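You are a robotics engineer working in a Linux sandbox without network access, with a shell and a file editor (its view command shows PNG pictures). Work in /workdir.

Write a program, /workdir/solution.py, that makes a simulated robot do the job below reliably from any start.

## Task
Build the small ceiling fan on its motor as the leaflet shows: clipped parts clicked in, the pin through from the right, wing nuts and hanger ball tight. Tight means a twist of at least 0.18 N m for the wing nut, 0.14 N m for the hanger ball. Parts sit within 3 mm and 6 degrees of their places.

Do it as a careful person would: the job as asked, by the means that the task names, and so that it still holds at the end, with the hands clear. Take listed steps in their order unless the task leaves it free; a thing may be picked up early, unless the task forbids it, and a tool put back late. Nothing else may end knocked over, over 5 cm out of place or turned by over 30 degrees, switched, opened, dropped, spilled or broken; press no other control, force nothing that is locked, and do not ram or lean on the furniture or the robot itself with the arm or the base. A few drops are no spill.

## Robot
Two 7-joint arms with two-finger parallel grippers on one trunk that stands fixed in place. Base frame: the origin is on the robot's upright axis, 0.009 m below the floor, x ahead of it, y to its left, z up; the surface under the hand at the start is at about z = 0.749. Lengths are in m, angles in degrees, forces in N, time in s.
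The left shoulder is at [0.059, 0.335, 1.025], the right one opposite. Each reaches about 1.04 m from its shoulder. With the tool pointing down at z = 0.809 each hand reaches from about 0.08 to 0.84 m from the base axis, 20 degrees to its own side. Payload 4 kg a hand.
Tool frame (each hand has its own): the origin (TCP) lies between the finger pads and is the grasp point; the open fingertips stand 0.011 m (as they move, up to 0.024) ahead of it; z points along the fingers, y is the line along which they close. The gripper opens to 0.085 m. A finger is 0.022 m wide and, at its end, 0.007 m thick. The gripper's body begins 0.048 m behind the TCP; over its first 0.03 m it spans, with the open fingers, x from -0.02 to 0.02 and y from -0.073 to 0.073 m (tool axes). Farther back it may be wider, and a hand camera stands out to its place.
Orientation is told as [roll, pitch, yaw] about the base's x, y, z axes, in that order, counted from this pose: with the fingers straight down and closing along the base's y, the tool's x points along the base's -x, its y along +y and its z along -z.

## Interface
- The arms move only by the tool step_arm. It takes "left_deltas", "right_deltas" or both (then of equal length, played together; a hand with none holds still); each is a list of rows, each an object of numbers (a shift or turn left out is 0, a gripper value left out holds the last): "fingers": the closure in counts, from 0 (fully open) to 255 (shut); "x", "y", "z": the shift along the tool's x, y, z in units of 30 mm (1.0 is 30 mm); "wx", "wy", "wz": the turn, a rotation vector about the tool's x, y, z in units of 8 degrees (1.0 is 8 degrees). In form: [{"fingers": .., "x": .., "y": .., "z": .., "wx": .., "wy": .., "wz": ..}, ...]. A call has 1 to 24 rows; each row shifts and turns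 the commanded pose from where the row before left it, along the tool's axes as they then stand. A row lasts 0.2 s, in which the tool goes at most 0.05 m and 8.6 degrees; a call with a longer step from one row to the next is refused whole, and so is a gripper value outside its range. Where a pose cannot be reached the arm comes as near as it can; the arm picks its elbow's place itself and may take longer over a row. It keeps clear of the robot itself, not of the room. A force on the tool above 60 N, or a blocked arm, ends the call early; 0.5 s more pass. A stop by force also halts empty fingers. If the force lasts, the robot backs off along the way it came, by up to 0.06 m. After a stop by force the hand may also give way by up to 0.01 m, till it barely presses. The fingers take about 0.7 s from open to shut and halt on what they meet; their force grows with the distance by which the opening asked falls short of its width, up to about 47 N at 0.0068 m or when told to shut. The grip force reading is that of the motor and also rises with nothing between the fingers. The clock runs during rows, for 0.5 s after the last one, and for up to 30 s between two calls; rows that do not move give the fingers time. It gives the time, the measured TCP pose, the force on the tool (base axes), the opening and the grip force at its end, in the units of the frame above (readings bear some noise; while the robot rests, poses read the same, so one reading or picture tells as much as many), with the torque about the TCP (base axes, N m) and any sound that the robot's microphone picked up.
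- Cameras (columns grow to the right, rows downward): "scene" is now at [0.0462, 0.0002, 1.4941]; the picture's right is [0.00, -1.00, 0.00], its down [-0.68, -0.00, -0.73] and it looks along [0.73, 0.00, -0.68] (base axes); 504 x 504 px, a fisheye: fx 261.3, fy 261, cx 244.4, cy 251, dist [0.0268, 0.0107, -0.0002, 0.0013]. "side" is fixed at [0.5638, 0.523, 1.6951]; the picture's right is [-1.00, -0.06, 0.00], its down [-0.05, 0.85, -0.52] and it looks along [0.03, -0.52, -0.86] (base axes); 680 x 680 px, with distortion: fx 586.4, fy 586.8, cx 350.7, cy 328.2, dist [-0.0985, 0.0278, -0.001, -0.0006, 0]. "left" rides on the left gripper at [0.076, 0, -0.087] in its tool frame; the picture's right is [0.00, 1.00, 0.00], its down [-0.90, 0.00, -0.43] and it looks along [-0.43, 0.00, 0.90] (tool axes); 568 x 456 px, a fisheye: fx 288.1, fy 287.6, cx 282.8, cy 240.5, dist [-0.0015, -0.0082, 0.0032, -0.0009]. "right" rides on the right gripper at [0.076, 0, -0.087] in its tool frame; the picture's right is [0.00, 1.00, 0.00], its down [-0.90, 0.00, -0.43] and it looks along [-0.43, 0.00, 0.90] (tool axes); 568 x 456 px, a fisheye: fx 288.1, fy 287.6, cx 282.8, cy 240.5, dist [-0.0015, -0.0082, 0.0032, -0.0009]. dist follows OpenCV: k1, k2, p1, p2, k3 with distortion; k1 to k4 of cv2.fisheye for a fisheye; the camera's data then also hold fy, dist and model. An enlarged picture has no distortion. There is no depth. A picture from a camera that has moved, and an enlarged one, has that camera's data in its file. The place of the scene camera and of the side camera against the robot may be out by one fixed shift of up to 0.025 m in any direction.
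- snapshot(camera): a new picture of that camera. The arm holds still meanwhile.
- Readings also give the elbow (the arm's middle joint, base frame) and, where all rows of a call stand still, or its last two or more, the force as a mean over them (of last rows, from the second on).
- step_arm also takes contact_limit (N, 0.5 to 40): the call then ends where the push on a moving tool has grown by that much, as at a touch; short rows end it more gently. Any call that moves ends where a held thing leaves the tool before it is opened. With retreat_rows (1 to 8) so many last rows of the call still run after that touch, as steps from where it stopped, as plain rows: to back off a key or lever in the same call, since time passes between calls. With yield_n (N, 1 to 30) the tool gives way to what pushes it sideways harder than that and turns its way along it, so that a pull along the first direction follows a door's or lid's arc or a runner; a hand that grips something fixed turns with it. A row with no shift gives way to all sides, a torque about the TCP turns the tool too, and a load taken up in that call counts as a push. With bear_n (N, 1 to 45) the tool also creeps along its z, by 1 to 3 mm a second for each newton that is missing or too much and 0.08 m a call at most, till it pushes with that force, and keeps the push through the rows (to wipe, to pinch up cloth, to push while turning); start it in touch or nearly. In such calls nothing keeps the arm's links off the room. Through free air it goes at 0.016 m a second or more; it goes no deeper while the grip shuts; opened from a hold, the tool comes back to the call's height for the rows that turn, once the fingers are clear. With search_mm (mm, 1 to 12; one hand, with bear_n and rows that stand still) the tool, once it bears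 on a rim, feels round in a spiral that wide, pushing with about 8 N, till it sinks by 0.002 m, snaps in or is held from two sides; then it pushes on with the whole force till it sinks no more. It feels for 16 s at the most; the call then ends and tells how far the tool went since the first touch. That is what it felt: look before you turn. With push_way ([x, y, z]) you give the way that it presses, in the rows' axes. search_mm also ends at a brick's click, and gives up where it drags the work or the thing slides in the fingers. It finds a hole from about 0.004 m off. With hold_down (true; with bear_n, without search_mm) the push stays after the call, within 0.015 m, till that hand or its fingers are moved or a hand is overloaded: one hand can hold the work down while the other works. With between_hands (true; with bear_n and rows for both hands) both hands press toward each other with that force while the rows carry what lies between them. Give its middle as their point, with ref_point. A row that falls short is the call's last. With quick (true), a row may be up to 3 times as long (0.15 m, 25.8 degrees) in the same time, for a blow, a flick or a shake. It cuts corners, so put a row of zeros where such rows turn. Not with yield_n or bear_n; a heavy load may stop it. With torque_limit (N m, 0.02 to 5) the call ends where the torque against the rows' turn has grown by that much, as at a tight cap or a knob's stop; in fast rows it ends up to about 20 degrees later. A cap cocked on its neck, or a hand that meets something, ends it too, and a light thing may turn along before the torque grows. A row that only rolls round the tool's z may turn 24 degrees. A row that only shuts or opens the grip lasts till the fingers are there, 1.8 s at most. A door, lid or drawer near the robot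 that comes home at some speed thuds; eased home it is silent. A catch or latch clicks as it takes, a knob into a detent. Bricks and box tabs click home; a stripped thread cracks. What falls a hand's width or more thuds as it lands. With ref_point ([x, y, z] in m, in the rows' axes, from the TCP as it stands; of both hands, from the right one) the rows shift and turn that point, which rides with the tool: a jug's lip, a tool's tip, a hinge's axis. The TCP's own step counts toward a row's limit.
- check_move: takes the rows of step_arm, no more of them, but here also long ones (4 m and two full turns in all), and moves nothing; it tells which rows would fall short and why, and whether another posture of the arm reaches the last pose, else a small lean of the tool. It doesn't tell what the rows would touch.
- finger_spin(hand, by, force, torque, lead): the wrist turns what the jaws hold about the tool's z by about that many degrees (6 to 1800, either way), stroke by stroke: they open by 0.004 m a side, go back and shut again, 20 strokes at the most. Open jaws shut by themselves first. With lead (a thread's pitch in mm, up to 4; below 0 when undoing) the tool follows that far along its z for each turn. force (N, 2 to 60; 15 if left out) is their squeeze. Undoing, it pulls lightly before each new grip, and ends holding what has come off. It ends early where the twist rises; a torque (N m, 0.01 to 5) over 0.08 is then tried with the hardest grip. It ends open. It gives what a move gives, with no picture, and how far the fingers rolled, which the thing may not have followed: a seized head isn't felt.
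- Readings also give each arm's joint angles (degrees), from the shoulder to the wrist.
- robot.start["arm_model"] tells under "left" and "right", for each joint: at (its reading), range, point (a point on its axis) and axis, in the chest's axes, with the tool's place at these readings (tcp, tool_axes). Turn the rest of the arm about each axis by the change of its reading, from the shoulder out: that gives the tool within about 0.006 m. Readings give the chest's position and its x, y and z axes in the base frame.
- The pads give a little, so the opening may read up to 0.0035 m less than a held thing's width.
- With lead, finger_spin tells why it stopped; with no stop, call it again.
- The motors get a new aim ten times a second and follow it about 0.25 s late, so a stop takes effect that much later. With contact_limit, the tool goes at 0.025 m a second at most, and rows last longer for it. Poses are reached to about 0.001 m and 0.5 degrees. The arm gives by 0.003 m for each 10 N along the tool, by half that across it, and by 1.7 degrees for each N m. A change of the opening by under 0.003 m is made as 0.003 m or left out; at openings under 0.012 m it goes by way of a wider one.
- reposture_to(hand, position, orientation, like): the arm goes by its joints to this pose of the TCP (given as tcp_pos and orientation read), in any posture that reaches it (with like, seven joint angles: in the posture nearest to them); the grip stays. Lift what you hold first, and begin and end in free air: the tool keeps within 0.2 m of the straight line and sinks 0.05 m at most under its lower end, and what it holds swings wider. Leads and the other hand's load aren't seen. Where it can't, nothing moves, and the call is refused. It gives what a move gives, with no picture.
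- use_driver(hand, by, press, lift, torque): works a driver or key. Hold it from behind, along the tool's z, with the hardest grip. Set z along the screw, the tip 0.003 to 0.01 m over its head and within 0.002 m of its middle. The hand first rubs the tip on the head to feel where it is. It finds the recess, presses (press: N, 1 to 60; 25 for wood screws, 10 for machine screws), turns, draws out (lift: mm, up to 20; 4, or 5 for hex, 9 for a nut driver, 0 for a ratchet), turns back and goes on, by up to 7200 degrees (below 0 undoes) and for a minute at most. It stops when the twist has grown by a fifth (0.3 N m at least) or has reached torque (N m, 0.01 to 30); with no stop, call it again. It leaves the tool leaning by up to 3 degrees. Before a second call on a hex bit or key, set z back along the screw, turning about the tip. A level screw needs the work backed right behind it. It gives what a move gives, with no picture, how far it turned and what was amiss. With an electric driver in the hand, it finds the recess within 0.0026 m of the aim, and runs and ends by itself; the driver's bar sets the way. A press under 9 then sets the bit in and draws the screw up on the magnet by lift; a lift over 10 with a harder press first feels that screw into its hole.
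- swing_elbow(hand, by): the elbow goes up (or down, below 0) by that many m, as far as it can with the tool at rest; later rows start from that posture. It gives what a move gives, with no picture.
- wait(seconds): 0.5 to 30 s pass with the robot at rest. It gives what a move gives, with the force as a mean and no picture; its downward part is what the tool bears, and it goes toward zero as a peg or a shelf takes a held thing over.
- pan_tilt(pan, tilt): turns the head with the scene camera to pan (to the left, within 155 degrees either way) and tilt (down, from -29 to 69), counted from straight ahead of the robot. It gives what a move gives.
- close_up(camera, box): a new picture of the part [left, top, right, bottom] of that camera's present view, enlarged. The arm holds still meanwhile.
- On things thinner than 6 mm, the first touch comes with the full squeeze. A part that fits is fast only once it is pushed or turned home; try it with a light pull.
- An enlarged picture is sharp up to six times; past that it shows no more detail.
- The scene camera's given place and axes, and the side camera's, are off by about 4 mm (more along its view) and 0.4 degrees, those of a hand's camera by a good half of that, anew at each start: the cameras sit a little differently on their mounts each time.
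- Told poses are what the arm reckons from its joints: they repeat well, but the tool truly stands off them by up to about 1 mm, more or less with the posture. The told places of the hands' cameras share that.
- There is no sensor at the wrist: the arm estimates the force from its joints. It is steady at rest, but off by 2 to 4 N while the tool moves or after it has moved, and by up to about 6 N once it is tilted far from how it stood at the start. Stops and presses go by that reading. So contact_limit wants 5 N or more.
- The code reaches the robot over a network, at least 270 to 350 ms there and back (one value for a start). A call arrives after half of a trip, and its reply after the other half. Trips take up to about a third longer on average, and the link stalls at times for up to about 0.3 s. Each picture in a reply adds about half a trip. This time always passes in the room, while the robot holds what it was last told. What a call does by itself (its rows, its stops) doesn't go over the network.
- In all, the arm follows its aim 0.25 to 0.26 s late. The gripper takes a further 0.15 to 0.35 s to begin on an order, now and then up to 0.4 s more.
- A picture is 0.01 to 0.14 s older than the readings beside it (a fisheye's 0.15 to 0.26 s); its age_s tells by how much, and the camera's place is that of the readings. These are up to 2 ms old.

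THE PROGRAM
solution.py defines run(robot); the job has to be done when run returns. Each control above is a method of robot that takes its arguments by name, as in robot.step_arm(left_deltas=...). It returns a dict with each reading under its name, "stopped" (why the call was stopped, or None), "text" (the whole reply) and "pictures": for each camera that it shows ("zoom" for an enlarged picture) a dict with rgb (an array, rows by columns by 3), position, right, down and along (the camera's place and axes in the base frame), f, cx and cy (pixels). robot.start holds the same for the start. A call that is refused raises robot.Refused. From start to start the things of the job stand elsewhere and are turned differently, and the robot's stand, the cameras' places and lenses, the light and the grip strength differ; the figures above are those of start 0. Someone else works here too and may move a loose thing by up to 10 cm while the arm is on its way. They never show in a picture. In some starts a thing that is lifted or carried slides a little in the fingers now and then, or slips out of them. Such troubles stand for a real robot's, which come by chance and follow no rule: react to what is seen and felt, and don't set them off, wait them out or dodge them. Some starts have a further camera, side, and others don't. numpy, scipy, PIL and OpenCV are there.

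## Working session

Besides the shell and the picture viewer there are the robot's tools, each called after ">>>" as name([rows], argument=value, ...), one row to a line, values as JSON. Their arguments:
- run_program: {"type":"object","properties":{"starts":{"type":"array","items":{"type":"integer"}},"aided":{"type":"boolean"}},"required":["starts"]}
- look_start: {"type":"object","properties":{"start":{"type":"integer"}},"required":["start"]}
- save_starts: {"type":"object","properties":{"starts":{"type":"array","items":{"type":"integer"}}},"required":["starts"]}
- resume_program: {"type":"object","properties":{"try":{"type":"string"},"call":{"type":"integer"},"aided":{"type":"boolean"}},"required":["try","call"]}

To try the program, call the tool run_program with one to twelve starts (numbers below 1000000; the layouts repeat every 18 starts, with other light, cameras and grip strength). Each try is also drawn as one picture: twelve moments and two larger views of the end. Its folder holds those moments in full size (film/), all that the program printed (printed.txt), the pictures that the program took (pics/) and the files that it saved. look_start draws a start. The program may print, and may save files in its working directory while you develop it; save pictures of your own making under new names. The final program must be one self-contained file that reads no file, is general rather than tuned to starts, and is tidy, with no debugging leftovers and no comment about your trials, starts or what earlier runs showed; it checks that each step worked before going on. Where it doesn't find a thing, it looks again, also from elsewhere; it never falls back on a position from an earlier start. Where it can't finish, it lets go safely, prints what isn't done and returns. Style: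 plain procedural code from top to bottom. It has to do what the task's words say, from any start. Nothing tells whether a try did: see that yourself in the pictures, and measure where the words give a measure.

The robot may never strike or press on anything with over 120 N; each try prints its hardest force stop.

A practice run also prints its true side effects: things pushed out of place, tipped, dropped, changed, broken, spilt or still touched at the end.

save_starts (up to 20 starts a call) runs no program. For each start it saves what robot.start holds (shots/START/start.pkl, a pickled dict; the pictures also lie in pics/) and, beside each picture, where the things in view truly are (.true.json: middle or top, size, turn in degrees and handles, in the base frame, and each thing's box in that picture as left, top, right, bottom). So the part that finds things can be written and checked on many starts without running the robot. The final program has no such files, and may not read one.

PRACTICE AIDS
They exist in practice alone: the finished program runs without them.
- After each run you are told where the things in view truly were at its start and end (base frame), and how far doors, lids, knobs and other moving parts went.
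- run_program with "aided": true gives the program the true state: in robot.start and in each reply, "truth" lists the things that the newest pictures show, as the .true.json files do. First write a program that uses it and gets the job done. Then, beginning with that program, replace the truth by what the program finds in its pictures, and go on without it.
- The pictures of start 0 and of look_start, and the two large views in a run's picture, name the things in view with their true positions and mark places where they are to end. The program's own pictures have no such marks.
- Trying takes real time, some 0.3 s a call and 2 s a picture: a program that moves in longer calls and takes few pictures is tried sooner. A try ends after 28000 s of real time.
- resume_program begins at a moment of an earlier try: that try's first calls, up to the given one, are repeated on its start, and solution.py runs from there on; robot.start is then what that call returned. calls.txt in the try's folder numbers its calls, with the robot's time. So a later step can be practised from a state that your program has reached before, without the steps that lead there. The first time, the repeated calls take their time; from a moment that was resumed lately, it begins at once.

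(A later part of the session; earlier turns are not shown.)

>>> run_program(starts=[186431,867754,400032,410096,260708,471315,399176,287189,255004,376181,343831,904693], aided=false)

```text
start 186431: the program ran to its end; ended at 6510 s after 2945 calls; force stops 0; side effects: none; picture: runs/063_start186431/film.png
truly, at the start (base frame, m): small blade middle [0.514, 0.287, 0.753], turned 89.0 degrees; blade clamp middle [0.78, -0.291, 0.752], turned -1.0 degrees; small blade middle [0.604, 0.286, 0.753], turned 89.0 degrees; blade clamp middle [0.779, -0.352, 0.752], turned 5.0 degrees; small blade middle [0.694, 0.285, 0.753], turned 89.0 degrees; blade clamp middle [0.777, -0.4, 0.752], turned -7.0 degrees; small blade middle [0.822, 0.228, 0.746], turned 112.0 degrees; blade clamp middle [0.778, -0.459, 0.752], turned -1.0 degrees; short downrod middle [0.625, -0.293, 0.803], turned -91.0 degrees; clevis pin middle [0.648, -0.345, 0.744], turned 146.0 degrees; yoke cover middle [0.496, -0.229, 0.763], turned 3.0 degrees; ceiling canopy middle [0.532, -0.361, 0.752], turned 16.0 degrees; wing nut middle [0.71, -0.304, 0.741], turned 167.0 degrees; wing nut middle [0.706, -0.389, 0.741], turned 136.0 degrees; wing nut middle [0.652, -0.484, 0.741], turned -134.0 degrees; wing nut middle [0.887, -0.367, 0.741], turned 31.0 degrees
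truly, at the end (base frame, m): small blade middle [0.551, -0.155, 0.79], turned -137.0 degrees; blade clamp middle [0.602, -0.108, 0.796], turned 43.0 degrees; small blade middle [0.777, 0.057, 0.79], turned 43.0 degrees; blade clamp middle [0.723, -0.111, 0.796], turned -47.0 degrees; small blade middle [0.77, -0.162, 0.79], turned -47.0 degrees; blade clamp middle [0.605, 0.013, 0.796], turned -48.0 degrees; small blade middle [0.559, 0.065, 0.79], turned 132.0 degrees; blade clamp middle [0.727, 0.01, 0.796], turned 44.0 degrees; short downrod middle [0.625, -0.293, 0.803], turned -91.0 degrees; clevis pin middle [0.648, -0.345, 0.744], turned 146.0 degrees; yoke cover middle [0.486, -0.063, 0.763], turned 105.0 degrees; ceiling canopy middle [0.532, -0.361, 0.752], turned 16.0 degrees; wing nut middle [0.601, -0.108, 0.808], turned 90.0 degrees; wing nut middle [0.723, -0.111, 0.808], turned 6.0 degrees; wing nut middle [0.622, 0.194, 0.746], turned -72.0 degrees; wing nut middle [0.604, 0.013, 0.808], turned 168.0 degrees
Setback: the clamp has slipped out.
Setback: the clamp had to be drawn out first.
Setback: the arm fell short.
Setback: the clamp has slipped out.
Setback: the wing nut is not yet tight.
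Setback: the wing nut is not home.
Setback: the wing nut has shifted in the fingers.
Setback: the wing nut has slipped out.
Setback: no wing nut is to be seen.
Setback: the wing nut is not where it was.
Setback: the wing nut is not where it was.
Setback: the wing nut has moved.
Setback: the wing nut is not where it was.
Setback: the wing nut is not where it was.
Setback: the wing nut has moved.
Setback: the wing nut is not where it was.
Setback: the wing nut is not where it was.
Setback: the wing nut has moved.
Setback: the wing nut is not where it was.
Setback: the wing nut is not where it was.
Setback: the wing nut is not where it was.
Not done: wing nut, downrod, pin, yoke cover, canopy, hanger ball.

start 867754: the program ran to its end; ended at 2880 s after 1606 calls; force stops 0; side effects: none; picture: runs/063_start867754/film.png
truly, at the start (base frame, m): small blade middle [0.643, -0.187, 0.761], turned 41.0 degrees; blade clamp middle [0.391, -0.772, 0.76], turned -49.0 degrees; small blade middle [0.702, -0.255, 0.761], turned 41.0 degrees; blade clamp middle [0.342, -0.812, 0.76], turned -40.0 degrees; small blade middle [0.761, -0.323, 0.761], turned 41.0 degrees; blade clamp middle [0.303, -0.848, 0.76], turned -56.0 degrees; small blade middle [0.82, -0.391, 0.761], turned 41.0 degrees; blade clamp middle [0.264, -0.882, 0.76], turned -49.0 degrees; short downrod middle [0.285, -0.658, 0.811], turned -139.0 degrees; clevis pin middle [0.262, -0.51, 0.749], turned -111.0 degrees; yoke cover middle [0.188, -0.597, 0.771], turned -140.0 degrees; ceiling canopy middle [0.022, -0.769, 0.76], turned -53.0 degrees; wing nut middle [0.315, -0.706, 0.749], turned 28.0 degrees; wing nut middle [0.454, -0.767, 0.752], turned -60.0 degrees; wing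 nut middle [0.212, -0.802, 0.752], turned -62.0 degrees; wing nut middle [0.073, -0.84, 0.749], turned -73.0 degrees
truly, at the end (base frame, m): small blade middle [0.339, -0.51, 0.798], turned 174.0 degrees; blade clamp middle [0.486, -0.61, 0.804], turned -94.0 degrees; small blade middle [0.481, -0.679, 0.798], turned -94.0 degrees; blade clamp middle [0.579, -0.53, 0.804], turned -6.0 degrees; small blade middle [0.507, -0.369, 0.798], turned 84.0 degrees; blade clamp middle [0.499, -0.438, 0.804], turned -95.0 degrees; small blade middle [0.647, -0.537, 0.798], turned -6.0 degrees; blade clamp middle [0.407, -0.516, 0.804], turned 175.0 degrees; short downrod middle [0.493, -0.524, 0.858], turned -140.0 degrees; clevis pin middle [0.492, -0.524, 0.815], turned -139.0 degrees; yoke cover middle [0.493, -0.524, 0.824], turned -132.0 degrees; ceiling canopy middle [0.493, -0.524, 0.869], turned -104.0 degrees; wing nut middle [0.486, -0.609, 0.816], turned -118.0 degrees; wing nut middle [0.579, -0.53, 0.816], turned 47.0 degrees; wing nut middle [0.407, -0.517, 0.816], turned -76.0 degrees; wing nut middle [0.5, -0.438, 0.816], turned 131.0 degrees
Setback: the terminal block has moved.
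Setback: the terminal block is not where it was.
Setback: the blade has slipped out.
The fan is built.

start 400032: the program ran to its end; ended at 3034 s after 1613 calls; force stops 0; side effects: none; picture: runs/063_start400032/film.png
truly, at the start (base frame, m): small blade middle [0.519, 0.289, 0.765], turned 89.0 degrees; blade clamp middle [0.782, -0.291, 0.763], turned -1.0 degrees; small blade middle [0.864, -0.032, 0.751], turned -87.0 degrees; blade clamp middle [0.786, -0.352, 0.763], turned -1.0 degrees; small blade middle [0.661, 0.242, 0.761], turned 126.0 degrees; blade clamp middle [0.784, -0.409, 0.763], turned -4.0 degrees; small blade middle [0.883, 0.294, 0.751], turned -73.0 degrees; blade clamp middle [0.779, -0.459, 0.763], turned -1.0 degrees; short downrod middle [0.627, -0.293, 0.815], turned -91.0 degrees; clevis pin middle [0.656, -0.385, 0.754], turned 37.0 degrees; yoke cover middle [0.509, -0.262, 0.774], turned 12.0 degrees; ceiling canopy middle [0.473, -0.419, 0.763], turned -6.0 degrees; wing nut middle [0.729, -0.211, 0.753], turned 52.0 degrees; wing nut middle [0.707, -0.309, 0.753], turned -94.0 degrees; wing nut middle [0.705, -0.363, 0.753], turned -72.0 degrees; wing nut middle [0.693, -0.439, 0.753], turned 105.0 degrees
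truly, at the end (base frame, m): small blade middle [0.773, -0.162, 0.802], turned -47.0 degrees; blade clamp middle [0.605, -0.107, 0.807], turned 42.0 degrees; small blade middle [0.781, 0.056, 0.802], turned 42.0 degrees; blade clamp middle [0.726, -0.112, 0.807], turned -46.0 degrees; small blade middle [0.562, 0.065, 0.802], turned 132.0 degrees; blade clamp middle [0.608, 0.014, 0.807], turned 133.0 degrees; small blade middle [0.553, -0.153, 0.802], turned -138.0 degrees; blade clamp middle [0.73, 0.01, 0.807], turned 43.0 degrees; short downrod middle [0.667, -0.049, 0.862], turned 87.0 degrees; clevis pin middle [0.667, -0.05, 0.818], turned -92.0 degrees; yoke cover middle [0.667, -0.049, 0.827], turned -33.0 degrees; ceiling canopy middle [0.668, -0.048, 0.872], turned -30.0 degrees; wing nut middle [0.726, -0.111, 0.819], turned 28.0 degrees; wing nut middle [0.604, -0.107, 0.819], turned 88.0 degrees; wing nut middle [0.608, 0.014, 0.819], turned -144.0 degrees; wing nut middle [0.73, 0.01, 0.819], turned 32.0 degrees
Setback: the blade had to be drawn out first.
Setback: the blade had to be drawn out first.
Setback: the blade had to be drawn out first.
The fan is built.

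start 410096: the program ran to its end; ended at 2679 s after 1421 calls; force stops 0; side effects: none; picture: runs/063_start410096/film.png
truly, at the start (base frame, m): small blade middle [0.486, 0.409, 0.762], turned 88.0 degrees; blade clamp middle [0.744, -0.178, 0.76], turned -1.0 degrees; small blade middle [0.576, 0.406, 0.762], turned 88.0 degrees; blade clamp middle [0.734, -0.234, 0.76], turned 3.0 degrees; small blade middle [0.619, 0.252, 0.748], turned -2.0 degrees; blade clamp middle [0.735, -0.286, 0.76], turned -2.0 degrees; small blade middle [0.837, 0.4, 0.75], turned 56.0 degrees; blade clamp middle [0.737, -0.354, 0.76], turned -4.0 degrees; short downrod middle [0.584, -0.174, 0.812], turned -92.0 degrees; clevis pin middle [0.64, -0.197, 0.75], turned 74.0 degrees; yoke cover middle [0.477, -0.191, 0.771], turned -74.0 degrees; ceiling canopy middle [0.471, -0.348, 0.76], turned -35.0 degrees; wing nut middle [0.762, 0.041, 0.75], turned -177.0 degrees; wing nut middle [0.666, -0.184, 0.75], turned 146.0 degrees; wing nut middle [0.643, -0.265, 0.75], turned -91.0 degrees; wing nut middle [0.661, -0.383, 0.752], turned 15.0 degrees
truly, at the end (base frame, m): small blade middle [0.514, -0.034, 0.799], turned -138.0 degrees; blade clamp middle [0.565, 0.012, 0.804], turned -137.0 degrees; small blade middle [0.524, 0.186, 0.799], turned 131.0 degrees; blade clamp middle [0.687, 0.008, 0.804], turned 132.0 degrees; small blade middle [0.743, 0.175, 0.799], turned 42.0 degrees; blade clamp middle [0.57, 0.134, 0.804], turned -48.0 degrees; small blade middle [0.733, -0.044, 0.799], turned -48.0 degrees; blade clamp middle [0.692, 0.13, 0.804], turned 42.0 degrees; short downrod middle [0.628, 0.071, 0.859], turned -94.0 degrees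; clevis pin middle [0.628, 0.069, 0.815], turned -92.0 degrees; yoke cover middle [0.628, 0.071, 0.824], turned -71.0 degrees; ceiling canopy middle [0.628, 0.071, 0.869], turned 112.0 degrees; wing nut middle [0.691, 0.129, 0.816], turned -77.0 degrees; wing nut middle [0.687, 0.007, 0.816], turned 33.0 degrees; wing nut middle [0.565, 0.012, 0.816], turned 172.0 degrees; wing nut middle [0.57, 0.134, 0.816], turned -38.0 degrees
The fan is built.

start 260708: the program ran to its end; ended at 3303 s after 1828 calls; force stops 0; side effects: none; picture: runs/063_start260708/film.png
truly, at the start (base frame, m): small blade middle [0.492, 0.35, 0.749], turned 79.0 degrees; blade clamp middle [0.763, -0.285, 0.76], turned 0.0 degrees; small blade middle [0.62, 0.295, 0.761], turned 86.0 degrees; blade clamp middle [0.763, -0.346, 0.76], turned -4.0 degrees; small blade middle [0.663, 0.11, 0.747], turned 175.0 degrees; blade clamp middle [0.758, -0.411, 0.76], turned -12.0 degrees; small blade middle [0.811, 0.25, 0.755], turned -173.0 degrees; blade clamp middle [0.756, -0.458, 0.76], turned -4.0 degrees; short downrod middle [0.611, -0.285, 0.811], turned -94.0 degrees; clevis pin middle [0.491, -0.269, 0.749], turned 12.0 degrees; yoke cover middle [0.461, -0.169, 0.771], turned -33.0 degrees; ceiling canopy middle [0.486, -0.485, 0.76], turned 13.0 degrees; wing nut middle [0.753, -0.231, 0.749], turned 32.0 degrees; wing nut middle [0.663, -0.304, 0.749], turned 158.0 degrees; wing nut middle [0.691, -0.364, 0.749], turned -70.0 degrees; wing nut middle [0.654, -0.485, 0.749], turned -93.0 degrees
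truly, at the end (base frame, m): small blade middle [0.782, 0.056, 0.798], turned 39.0 degrees; blade clamp middle [0.598, -0.099, 0.804], turned 40.0 degrees; small blade middle [0.764, -0.16, 0.798], turned -49.0 degrees; blade clamp middle [0.607, 0.022, 0.804], turned -50.0 degrees; small blade middle [0.563, 0.076, 0.798], turned 129.0 degrees; blade clamp middle [0.719, -0.108, 0.804], turned -49.0 degrees; small blade middle [0.545, -0.143, 0.798], turned -140.0 degrees; blade clamp middle [0.728, 0.013, 0.804], turned 39.0 degrees; short downrod middle [0.663, -0.043, 0.858], turned -97.0 degrees; clevis pin middle [0.663, -0.044, 0.815], turned -93.0 degrees; yoke cover middle [0.663, -0.043, 0.824], turned 78.0 degrees; ceiling canopy middle [0.663, -0.043, 0.869], turned 7.0 degrees; wing nut middle [0.728, 0.013, 0.816], turned 42.0 degrees; wing nut middle [0.719, -0.108, 0.816], turned 121.0 degrees; wing nut middle [0.597, -0.099, 0.816], turned -66.0 degrees; wing nut middle [0.607, 0.022, 0.816], turned 149.0 degrees
Setback: the blade has slipped out.
Setback: the wing nut is not yet tight.
Setback: the downrod does not go on.
The fan is built.

start 471315: the program ran to its end; ended at 2795 s after 1516 calls; force stops 0; side effects: none; picture: runs/063_start471315/film.png
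truly, at the start (base frame, m): small blade middle [0.502, 0.152, 0.761], turned -84.0 degrees; blade clamp middle [0.76, -0.393, 0.766], turned -12.0 degrees; small blade middle [0.632, 0.194, 0.768], turned 84.0 degrees; blade clamp middle [0.753, -0.435, 0.766], turned -4.0 degrees; small blade middle [0.722, 0.185, 0.768], turned 84.0 degrees; blade clamp middle [0.75, -0.5, 0.766], turned -9.0 degrees; small blade middle [0.848, 0.2, 0.762], turned 71.0 degrees; blade clamp middle [0.744, -0.563, 0.766], turned -6.0 degrees; short downrod middle [0.605, -0.385, 0.818], turned -96.0 degrees; clevis pin middle [0.671, -0.44, 0.756], turned 117.0 degrees; yoke cover middle [0.513, -0.405, 0.777], turned -102.0 degrees; ceiling canopy middle [0.466, -0.559, 0.766], turned -127.0 degrees; wing nut middle [0.652, -0.303, 0.756], turned -79.0 degrees; wing nut middle [0.679, -0.422, 0.756], turned -66.0 degrees; wing nut middle [0.663, -0.519, 0.758], turned -4.0 degrees; wing nut middle [0.608, -0.546, 0.756], turned -9.0 degrees
truly, at the end (base frame, m): small blade middle [0.569, -0.022, 0.805], turned 127.0 degrees; blade clamp middle [0.719, -0.212, 0.81], turned -52.0 degrees; small blade middle [0.786, -0.05, 0.805], turned 37.0 degrees; blade clamp middle [0.597, -0.198, 0.81], turned 38.0 degrees; small blade middle [0.761, -0.266, 0.805], turned -52.0 degrees; blade clamp middle [0.611, -0.078, 0.81], turned -52.0 degrees; small blade middle [0.543, -0.241, 0.805], turned -142.0 degrees; blade clamp middle [0.731, -0.09, 0.81], turned 38.0 degrees; short downrod middle [0.664, -0.145, 0.865], turned -98.0 degrees; clevis pin middle [0.664, -0.146, 0.821], turned -96.0 degrees; yoke cover middle [0.664, -0.145, 0.83], turned -67.0 degrees; ceiling canopy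 middle [0.664, -0.144, 0.875], turned -58.0 degrees; wing nut middle [0.597, -0.199, 0.822], turned 98.0 degrees; wing nut middle [0.718, -0.212, 0.822], turned 126.0 degrees; wing nut middle [0.731, -0.091, 0.822], turned 36.0 degrees; wing nut middle [0.61, -0.078, 0.822], turned 140.0 degrees
The fan is built.

start 399176: the program ran to its end; ended at 2775 s after 1485 calls; force stops 0; side effects: none; picture: runs/063_start399176/film.png
truly, at the start (base frame, m): small blade middle [0.474, 0.142, 0.75], turned -101.0 degrees; blade clamp middle [0.735, -0.31, 0.753], turned -7.0 degrees; small blade middle [0.666, 0.1, 0.741], turned 0.0 degrees; blade clamp middle [0.728, -0.365, 0.753], turned -7.0 degrees; small blade middle [0.707, 0.271, 0.755], turned 83.0 degrees; blade clamp middle [0.722, -0.421, 0.753], turned -7.0 degrees; small blade middle [0.848, 0.321, 0.742], turned -62.0 degrees; blade clamp middle [0.715, -0.477, 0.753], turned -7.0 degrees; short downrod middle [0.58, -0.297, 0.805], turned -97.0 degrees; clevis pin middle [0.504, -0.23, 0.743], turned -128.0 degrees; yoke cover middle [0.46, -0.346, 0.764], turned 53.0 degrees; ceiling canopy middle [0.447, -0.577, 0.753], turned 93.0 degrees; wing nut middle [0.668, -0.187, 0.745], turned -26.0 degrees; wing nut middle [0.637, -0.326, 0.745], turned 1.0 degrees; wing nut middle [0.788, -0.418, 0.743], turned 59.0 degrees; wing nut middle [0.798, -0.484, 0.743], turned 136.0 degrees
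truly, at the end (base frame, m): small blade middle [0.55, 0.067, 0.792], turned 126.0 degrees; blade clamp middle [0.696, -0.125, 0.797], turned 128.0 degrees; small blade middle [0.52, -0.151, 0.792], turned -143.0 degrees; blade clamp middle [0.576, -0.11, 0.797], turned 37.0 degrees; small blade middle [0.767, 0.036, 0.792], turned 36.0 degrees; blade clamp middle [0.59, 0.011, 0.797], turned 127.0 degrees; small blade middle [0.738, -0.181, 0.792], turned -53.0 degrees; blade clamp middle [0.711, -0.004, 0.797], turned 37.0 degrees; short downrod middle [0.643, -0.057, 0.852], turned -99.0 degrees; clevis pin middle [0.643, -0.059, 0.808], turned -97.0 degrees; yoke cover middle [0.643, -0.058, 0.817], turned 59.0 degrees; ceiling canopy middle [0.643, -0.058, 0.862], turned 67.0 degrees; wing nut middle [0.696, -0.125, 0.809], turned -178.0 degrees; wing nut middle [0.575, -0.11, 0.809], turned 91.0 degrees; wing nut middle [0.591, 0.011, 0.809], turned 139.0 degrees; wing nut middle [0.711, -0.005, 0.809], turned -133.0 degrees
The fan is built.

start 287189: the program ran to its end; ended at 8347 s after 3631 calls; force stops 0; side effects: none; picture: runs/063_start287189/film.png
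truly, at the start (base frame, m): small blade middle [0.522, 0.276, 0.751], turned 84.0 degrees; blade clamp middle [0.728, -0.327, 0.75], turned -9.0 degrees; small blade middle [0.611, 0.265, 0.751], turned 84.0 degrees; blade clamp middle [0.724, -0.381, 0.75], turned -6.0 degrees; small blade middle [0.767, 0.144, 0.747], turned -2.0 degrees; blade clamp middle [0.718, -0.437, 0.75], turned -6.0 degrees; small blade middle [0.879, 0.238, 0.737], turned -8.0 degrees; blade clamp middle [0.712, -0.493, 0.75], turned -6.0 degrees; short downrod middle [0.576, -0.313, 0.801], turned -96.0 degrees; clevis pin middle [0.557, -0.357, 0.745], turned 135.0 degrees; yoke cover middle [0.436, -0.323, 0.761], turned 134.0 degrees; ceiling canopy middle [0.512, -0.6, 0.75], turned 161.0 degrees; wing nut middle [0.669, -0.261, 0.739], turned -174.0 degrees; wing nut middle [0.664, -0.378, 0.739], turned -43.0 degrees; wing nut middle [0.65, -0.328, 0.739], turned -40.0 degrees; wing nut middle [0.594, -0.459, 0.739], turned 50.0 degrees
truly, at the end (base frame, m): small blade middle [0.733, -0.196, 0.788], turned -53.0 degrees; blade clamp middle [0.691, -0.141, 0.794], turned 127.0 degrees; small blade middle [0.761, 0.021, 0.788], turned 37.0 degrees; blade clamp middle [0.571, -0.127, 0.794], turned 38.0 degrees; small blade middle [0.544, 0.05, 0.788], turned 126.0 degrees; blade clamp middle [0.585, -0.006, 0.794], turned 126.0 degrees; small blade middle [0.516, -0.168, 0.788], turned -143.0 degrees; blade clamp middle [0.706, -0.021, 0.794], turned 37.0 degrees; short downrod middle [0.576, -0.313, 0.801], turned -96.0 degrees; clevis pin middle [0.557, -0.357, 0.745], turned 135.0 degrees; yoke cover middle [0.436, -0.323, 0.761], turned 134.0 degrees; ceiling canopy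 middle [0.512, -0.6, 0.75], turned 161.0 degrees; wing nut middle [0.556, -0.605, 0.738], turned 117.0 degrees; wing nut middle [0.57, -0.127, 0.806], turned 133.0 degrees; wing nut middle [0.691, -0.141, 0.806], turned 109.0 degrees; wing nut middle [0.585, -0.006, 0.806], turned 144.0 degrees
Setback: the wing nut has slipped out.
Setback: the wing nut is not where it was.
Setback: the wing nut is not where it was.
Setback: the wing nut is not where it was.
Setback: no wing nut is to be seen.
Setback: the wing nut is not where it was.
Setback: the wing nut is not where it was.
Setback: the wing nut is not where it was.
Setback: the wing nut is not where it was.
Setback: the wing nut is not where it was.
Setback: no wing nut is to be seen.
Setback: the wing nut is not where it was.
Setback: the wing nut is not where it was.
Setback: the wing nut is not where it was.
Setback: the wing nut has moved.
Setback: the wing nut has moved.
Setback: the wing nut is not where it was.
Setback: the wing nut is not where it was.
Not done: wing nut, downrod, pin, yoke cover, canopy, hanger ball.

start 255004: the program ran to its end; ended at 3644 s after 1850 calls; force stops 0; side effects: none; picture: runs/063_start255004/film.png
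truly, at the start (base frame, m): small blade middle [0.482, 0.211, 0.75], turned 81.0 degrees; blade clamp middle [0.782, -0.343, 0.761], turned 3.0 degrees; small blade middle [0.618, 0.24, 0.762], turned 88.0 degrees; blade clamp middle [0.773, -0.389, 0.761], turned -3.0 degrees; small blade middle [0.708, 0.237, 0.762], turned 88.0 degrees; blade clamp middle [0.774, -0.455, 0.761], turned -4.0 degrees; small blade middle [0.887, 0.24, 0.75], turned -125.0 degrees; blade clamp middle [0.773, -0.508, 0.761], turned -2.0 degrees; short downrod middle [0.625, -0.339, 0.812], turned -92.0 degrees; clevis pin middle [0.617, -0.275, 0.75], turned 75.0 degrees; yoke cover middle [0.495, -0.297, 0.772], turned -101.0 degrees; ceiling canopy middle [0.484, -0.472, 0.761], turned 146.0 degrees; wing nut middle [0.702, -0.322, 0.75], turned 70.0 degrees; wing nut middle [0.67, -0.273, 0.753], turned -8.0 degrees; wing nut middle [0.724, -0.448, 0.75], turned -93.0 degrees; wing nut middle [0.823, -0.557, 0.75], turned 140.0 degrees
truly, at the end (base frame, m): small blade middle [0.773, -0.211, 0.799], turned -48.0 degrees; blade clamp middle [0.728, -0.16, 0.805], turned -50.0 degrees; small blade middle [0.786, 0.006, 0.799], turned 40.0 degrees; blade clamp middle [0.606, -0.153, 0.805], turned 41.0 degrees; small blade middle [0.567, 0.02, 0.799], turned 131.0 degrees; blade clamp middle [0.612, -0.032, 0.805], turned 132.0 degrees; small blade middle [0.554, -0.199, 0.799], turned -139.0 degrees; blade clamp middle [0.734, -0.038, 0.805], turned 41.0 degrees; short downrod middle [0.669, -0.096, 0.859], turned -95.0 degrees; clevis pin middle [0.669, -0.097, 0.816], turned -93.0 degrees; yoke cover middle [0.67, -0.096, 0.825], turned 23.0 degrees; ceiling canopy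 middle [0.669, -0.095, 0.87], turned -127.0 degrees; wing nut middle [0.612, -0.032, 0.817], turned -63.0 degrees; wing nut middle [0.727, -0.16, 0.817], turned 71.0 degrees; wing nut middle [0.606, -0.154, 0.817], turned 81.0 degrees; wing nut middle [0.733, -0.038, 0.817], turned -172.0 degrees
Setback: the terminal block has moved.
Setback: the terminal block is not where it was.
Setback: the blade had to be drawn out first.
Setback: the clamp has slipped out.
Setback: the wing nut is not yet tight.
Setback: the wing nut has slipped out.
The fan is built.

start 376181: the program ran to its end; ended at 2734 s after 1489 calls; force stops 0; side effects: none; picture: runs/063_start376181/film.png
truly, at the start (base frame, m): small blade middle [0.577, 0.32, 0.761], turned 84.0 degrees; blade clamp middle [0.784, -0.283, 0.759], turned -9.0 degrees; small blade middle [0.667, 0.309, 0.761], turned 84.0 degrees; blade clamp middle [0.78, -0.337, 0.759], turned -6.0 degrees; small blade middle [0.823, 0.188, 0.757], turned -2.0 degrees; blade clamp middle [0.773, -0.393, 0.759], turned -6.0 degrees; small blade middle [0.934, 0.282, 0.747], turned -8.0 degrees; blade clamp middle [0.767, -0.449, 0.759], turned -6.0 degrees; short downrod middle [0.631, -0.269, 0.811], turned -96.0 degrees; clevis pin middle [0.612, -0.312, 0.754], turned 135.0 degrees; yoke cover middle [0.491, -0.279, 0.77], turned 134.0 degrees; ceiling canopy middle [0.567, -0.556, 0.759], turned 161.0 degrees; wing nut middle [0.725, -0.217, 0.749], turned -174.0 degrees; wing nut middle [0.719, -0.334, 0.749], turned -43.0 degrees; wing nut middle [0.705, -0.284, 0.749], turned -40.0 degrees; wing nut middle [0.649, -0.415, 0.749], turned 50.0 degrees
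truly, at the end (base frame, m): small blade middle [0.571, -0.125, 0.798], turned -143.0 degrees; blade clamp middle [0.747, -0.098, 0.803], turned -52.0 degrees; small blade middle [0.6, 0.094, 0.798], turned 127.0 degrees; blade clamp middle [0.626, -0.082, 0.803], turned 38.0 degrees; small blade middle [0.789, -0.152, 0.798], turned -52.0 degrees; blade clamp middle [0.641, 0.038, 0.803], turned -53.0 degrees; small blade middle [0.817, 0.064, 0.798], turned 37.0 degrees; blade clamp middle [0.762, 0.024, 0.803], turned 38.0 degrees; short downrod middle [0.694, -0.03, 0.858], turned -99.0 degrees; clevis pin middle [0.693, -0.031, 0.814], turned -96.0 degrees; yoke cover middle [0.694, -0.03, 0.823], turned 118.0 degrees; ceiling canopy middle [0.694, -0.03, 0.868], turned -111.0 degrees; wing nut middle [0.747, -0.098, 0.815], turned -69.0 degrees; wing nut middle [0.761, 0.023, 0.815], turned 112.0 degrees; wing nut middle [0.626, -0.083, 0.815], turned 109.0 degrees; wing nut middle [0.641, 0.038, 0.815], turned 117.0 degrees
Setback: the wing nut has moved.
Setback: the wing nut is not where it was.
Setback: the wing nut is not yet tight.
The fan is built.

start 343831: the program ran to its end; ended at 3053 s after 1649 calls; force stops 0; side effects: none; picture: runs/063_start343831/film.png
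truly, at the start (base frame, m): small blade middle [0.533, 0.382, 0.751], turned 84.0 degrees; blade clamp middle [0.751, -0.21, 0.75], turned -10.0 degrees; small blade middle [0.622, 0.373, 0.751], turned 84.0 degrees; blade clamp middle [0.744, -0.273, 0.75], turned -6.0 degrees; small blade middle [0.712, 0.364, 0.751], turned 84.0 degrees; blade clamp middle [0.738, -0.335, 0.75], turned 2.0 degrees; small blade middle [0.859, 0.429, 0.738], turned 120.0 degrees; blade clamp middle [0.733, -0.384, 0.75], turned -6.0 degrees; short downrod middle [0.595, -0.206, 0.801], turned -96.0 degrees; clevis pin middle [0.623, -0.329, 0.739], turned -148.0 degrees; yoke cover middle [0.46, -0.167, 0.761], turned 149.0 degrees; ceiling canopy middle [0.461, -0.315, 0.75], turned 84.0 degrees; wing nut middle [0.75, -0.152, 0.742], turned -40.0 degrees; wing nut middle [0.666, -0.22, 0.74], turned -69.0 degrees; wing nut middle [0.658, -0.277, 0.742], turned -9.0 degrees; wing nut middle [0.642, -0.352, 0.74], turned 62.0 degrees
truly, at the end (base frame, m): small blade middle [0.776, 0.129, 0.788], turned 37.0 degrees; blade clamp middle [0.587, -0.02, 0.794], turned -141.0 degrees; small blade middle [0.532, -0.062, 0.788], turned -142.0 degrees; blade clamp middle [0.708, -0.033, 0.794], turned -52.0 degrees; small blade middle [0.559, 0.156, 0.788], turned 127.0 degrees; blade clamp middle [0.6, 0.101, 0.794], turned 128.0 degrees; small blade middle [0.752, -0.087, 0.788], turned -51.0 degrees; blade clamp middle [0.721, 0.088, 0.794], turned 37.0 degrees; short downrod middle [0.654, 0.034, 0.848], turned -97.0 degrees; clevis pin middle [0.654, 0.032, 0.805], turned -96.0 degrees; yoke cover middle [0.654, 0.034, 0.814], turned 112.0 degrees; ceiling canopy middle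 [0.654, 0.034, 0.859], turned -86.0 degrees; wing nut middle [0.708, -0.033, 0.806], turned -153.0 degrees; wing nut middle [0.587, -0.02, 0.806], turned 22.0 degrees; wing nut middle [0.6, 0.101, 0.806], turned -101.0 degrees; wing nut middle [0.721, 0.088, 0.806], turned 62.0 degrees
Setback: the blade had to be drawn out first.
Setback: the pin has moved.
Setback: the pin is not where it was.
The fan is built.

start 904693: the program ran to its end; ended at 3309 s after 1695 calls; force stops 0; side effects: none; picture: runs/063_start904693/film.png
truly, at the start (base frame, m): small blade middle [0.533, 0.382, 0.753], turned 84.0 degrees; blade clamp middle [0.751, -0.21, 0.751], turned -10.0 degrees; small blade middle [0.622, 0.373, 0.753], turned 84.0 degrees; blade clamp middle [0.744, -0.273, 0.751], turned -6.0 degrees; small blade middle [0.712, 0.364, 0.753], turned 84.0 degrees; blade clamp middle [0.738, -0.335, 0.751], turned 2.0 degrees; small blade middle [0.859, 0.429, 0.739], turned 120.0 degrees; blade clamp middle [0.733, -0.384, 0.751], turned -6.0 degrees; short downrod middle [0.595, -0.206, 0.803], turned -96.0 degrees; clevis pin middle [0.623, -0.329, 0.741], turned -148.0 degrees; yoke cover middle [0.46, -0.167, 0.762], turned 149.0 degrees; ceiling canopy middle [0.461, -0.315, 0.751], turned 84.0 degrees; wing nut middle [0.75, -0.152, 0.743], turned -40.0 degrees; wing nut middle [0.666, -0.22, 0.741], turned -69.0 degrees; wing nut middle [0.658, -0.277, 0.743], turned -9.0 degrees; wing nut middle [0.642, -0.352, 0.741], turned 62.0 degrees
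truly, at the end (base frame, m): small blade middle [0.776, 0.129, 0.79], turned 37.0 degrees; blade clamp middle [0.586, -0.02, 0.795], turned -142.0 degrees; small blade middle [0.533, -0.063, 0.79], turned -142.0 degrees; blade clamp middle [0.708, -0.033, 0.795], turned -52.0 degrees; small blade middle [0.559, 0.156, 0.79], turned 127.0 degrees; blade clamp middle [0.6, 0.101, 0.795], turned 127.0 degrees; small blade middle [0.751, -0.087, 0.79], turned -51.0 degrees; blade clamp middle [0.721, 0.088, 0.795], turned 37.0 degrees; short downrod middle [0.654, 0.034, 0.85], turned -99.0 degrees; clevis pin middle [0.654, 0.033, 0.806], turned -96.0 degrees; yoke cover middle [0.654, 0.034, 0.815], turned 120.0 degrees; ceiling canopy middle [0.654, 0.034, 0.86], turned -105.0 degrees; wing nut middle [0.708, -0.033, 0.807], turned -143.0 degrees; wing nut middle [0.587, -0.02, 0.807], turned 9.0 degrees; wing nut middle [0.6, 0.101, 0.807], turned -89.0 degrees; wing nut middle [0.721, 0.088, 0.807], turned 66.0 degrees
Setback: the terminal block has moved.
Setback: the wing nut has moved.
Setback: the wing nut is not where it was.
Setback: the blade had to be drawn out first.
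The fan is built.
```

```bash
cd /workdir; ls; ls runs 2>/dev/null | tail -30; wc -l solution.py dev/p*.py
```

```text
K
L
P
Q
S
__pycache__
bak
dev
my
pics
runs
shots
solution.py
start0
044_start404814
045_start404814
046_start404814
047_start404814
048_start404814
049_start404814
050_start404814
051_start404814
052_start404814
053_start404814
054_start404814
055_start404814
056_start404814
057_start404814
058_start404814
059_start404814
060_start404814
062_start404814
063_start186431
063_start255004
063_start260708
063_start287189
063_start343831
063_start376181
063_start399176
063_start400032
063_start410096
063_start471315
063_start867754
063_start904693
  1999 solution.py
   251 dev/p1_core.py
    90 dev/p2_shapes.py
   180 dev/p3_models.py
   141 dev/p4_fit.py
   248 dev/p5_see.py
   343 dev/p6_move.py
   300 dev/p7_plan.py
   488 dev/p8_act.py
  4040 total
```

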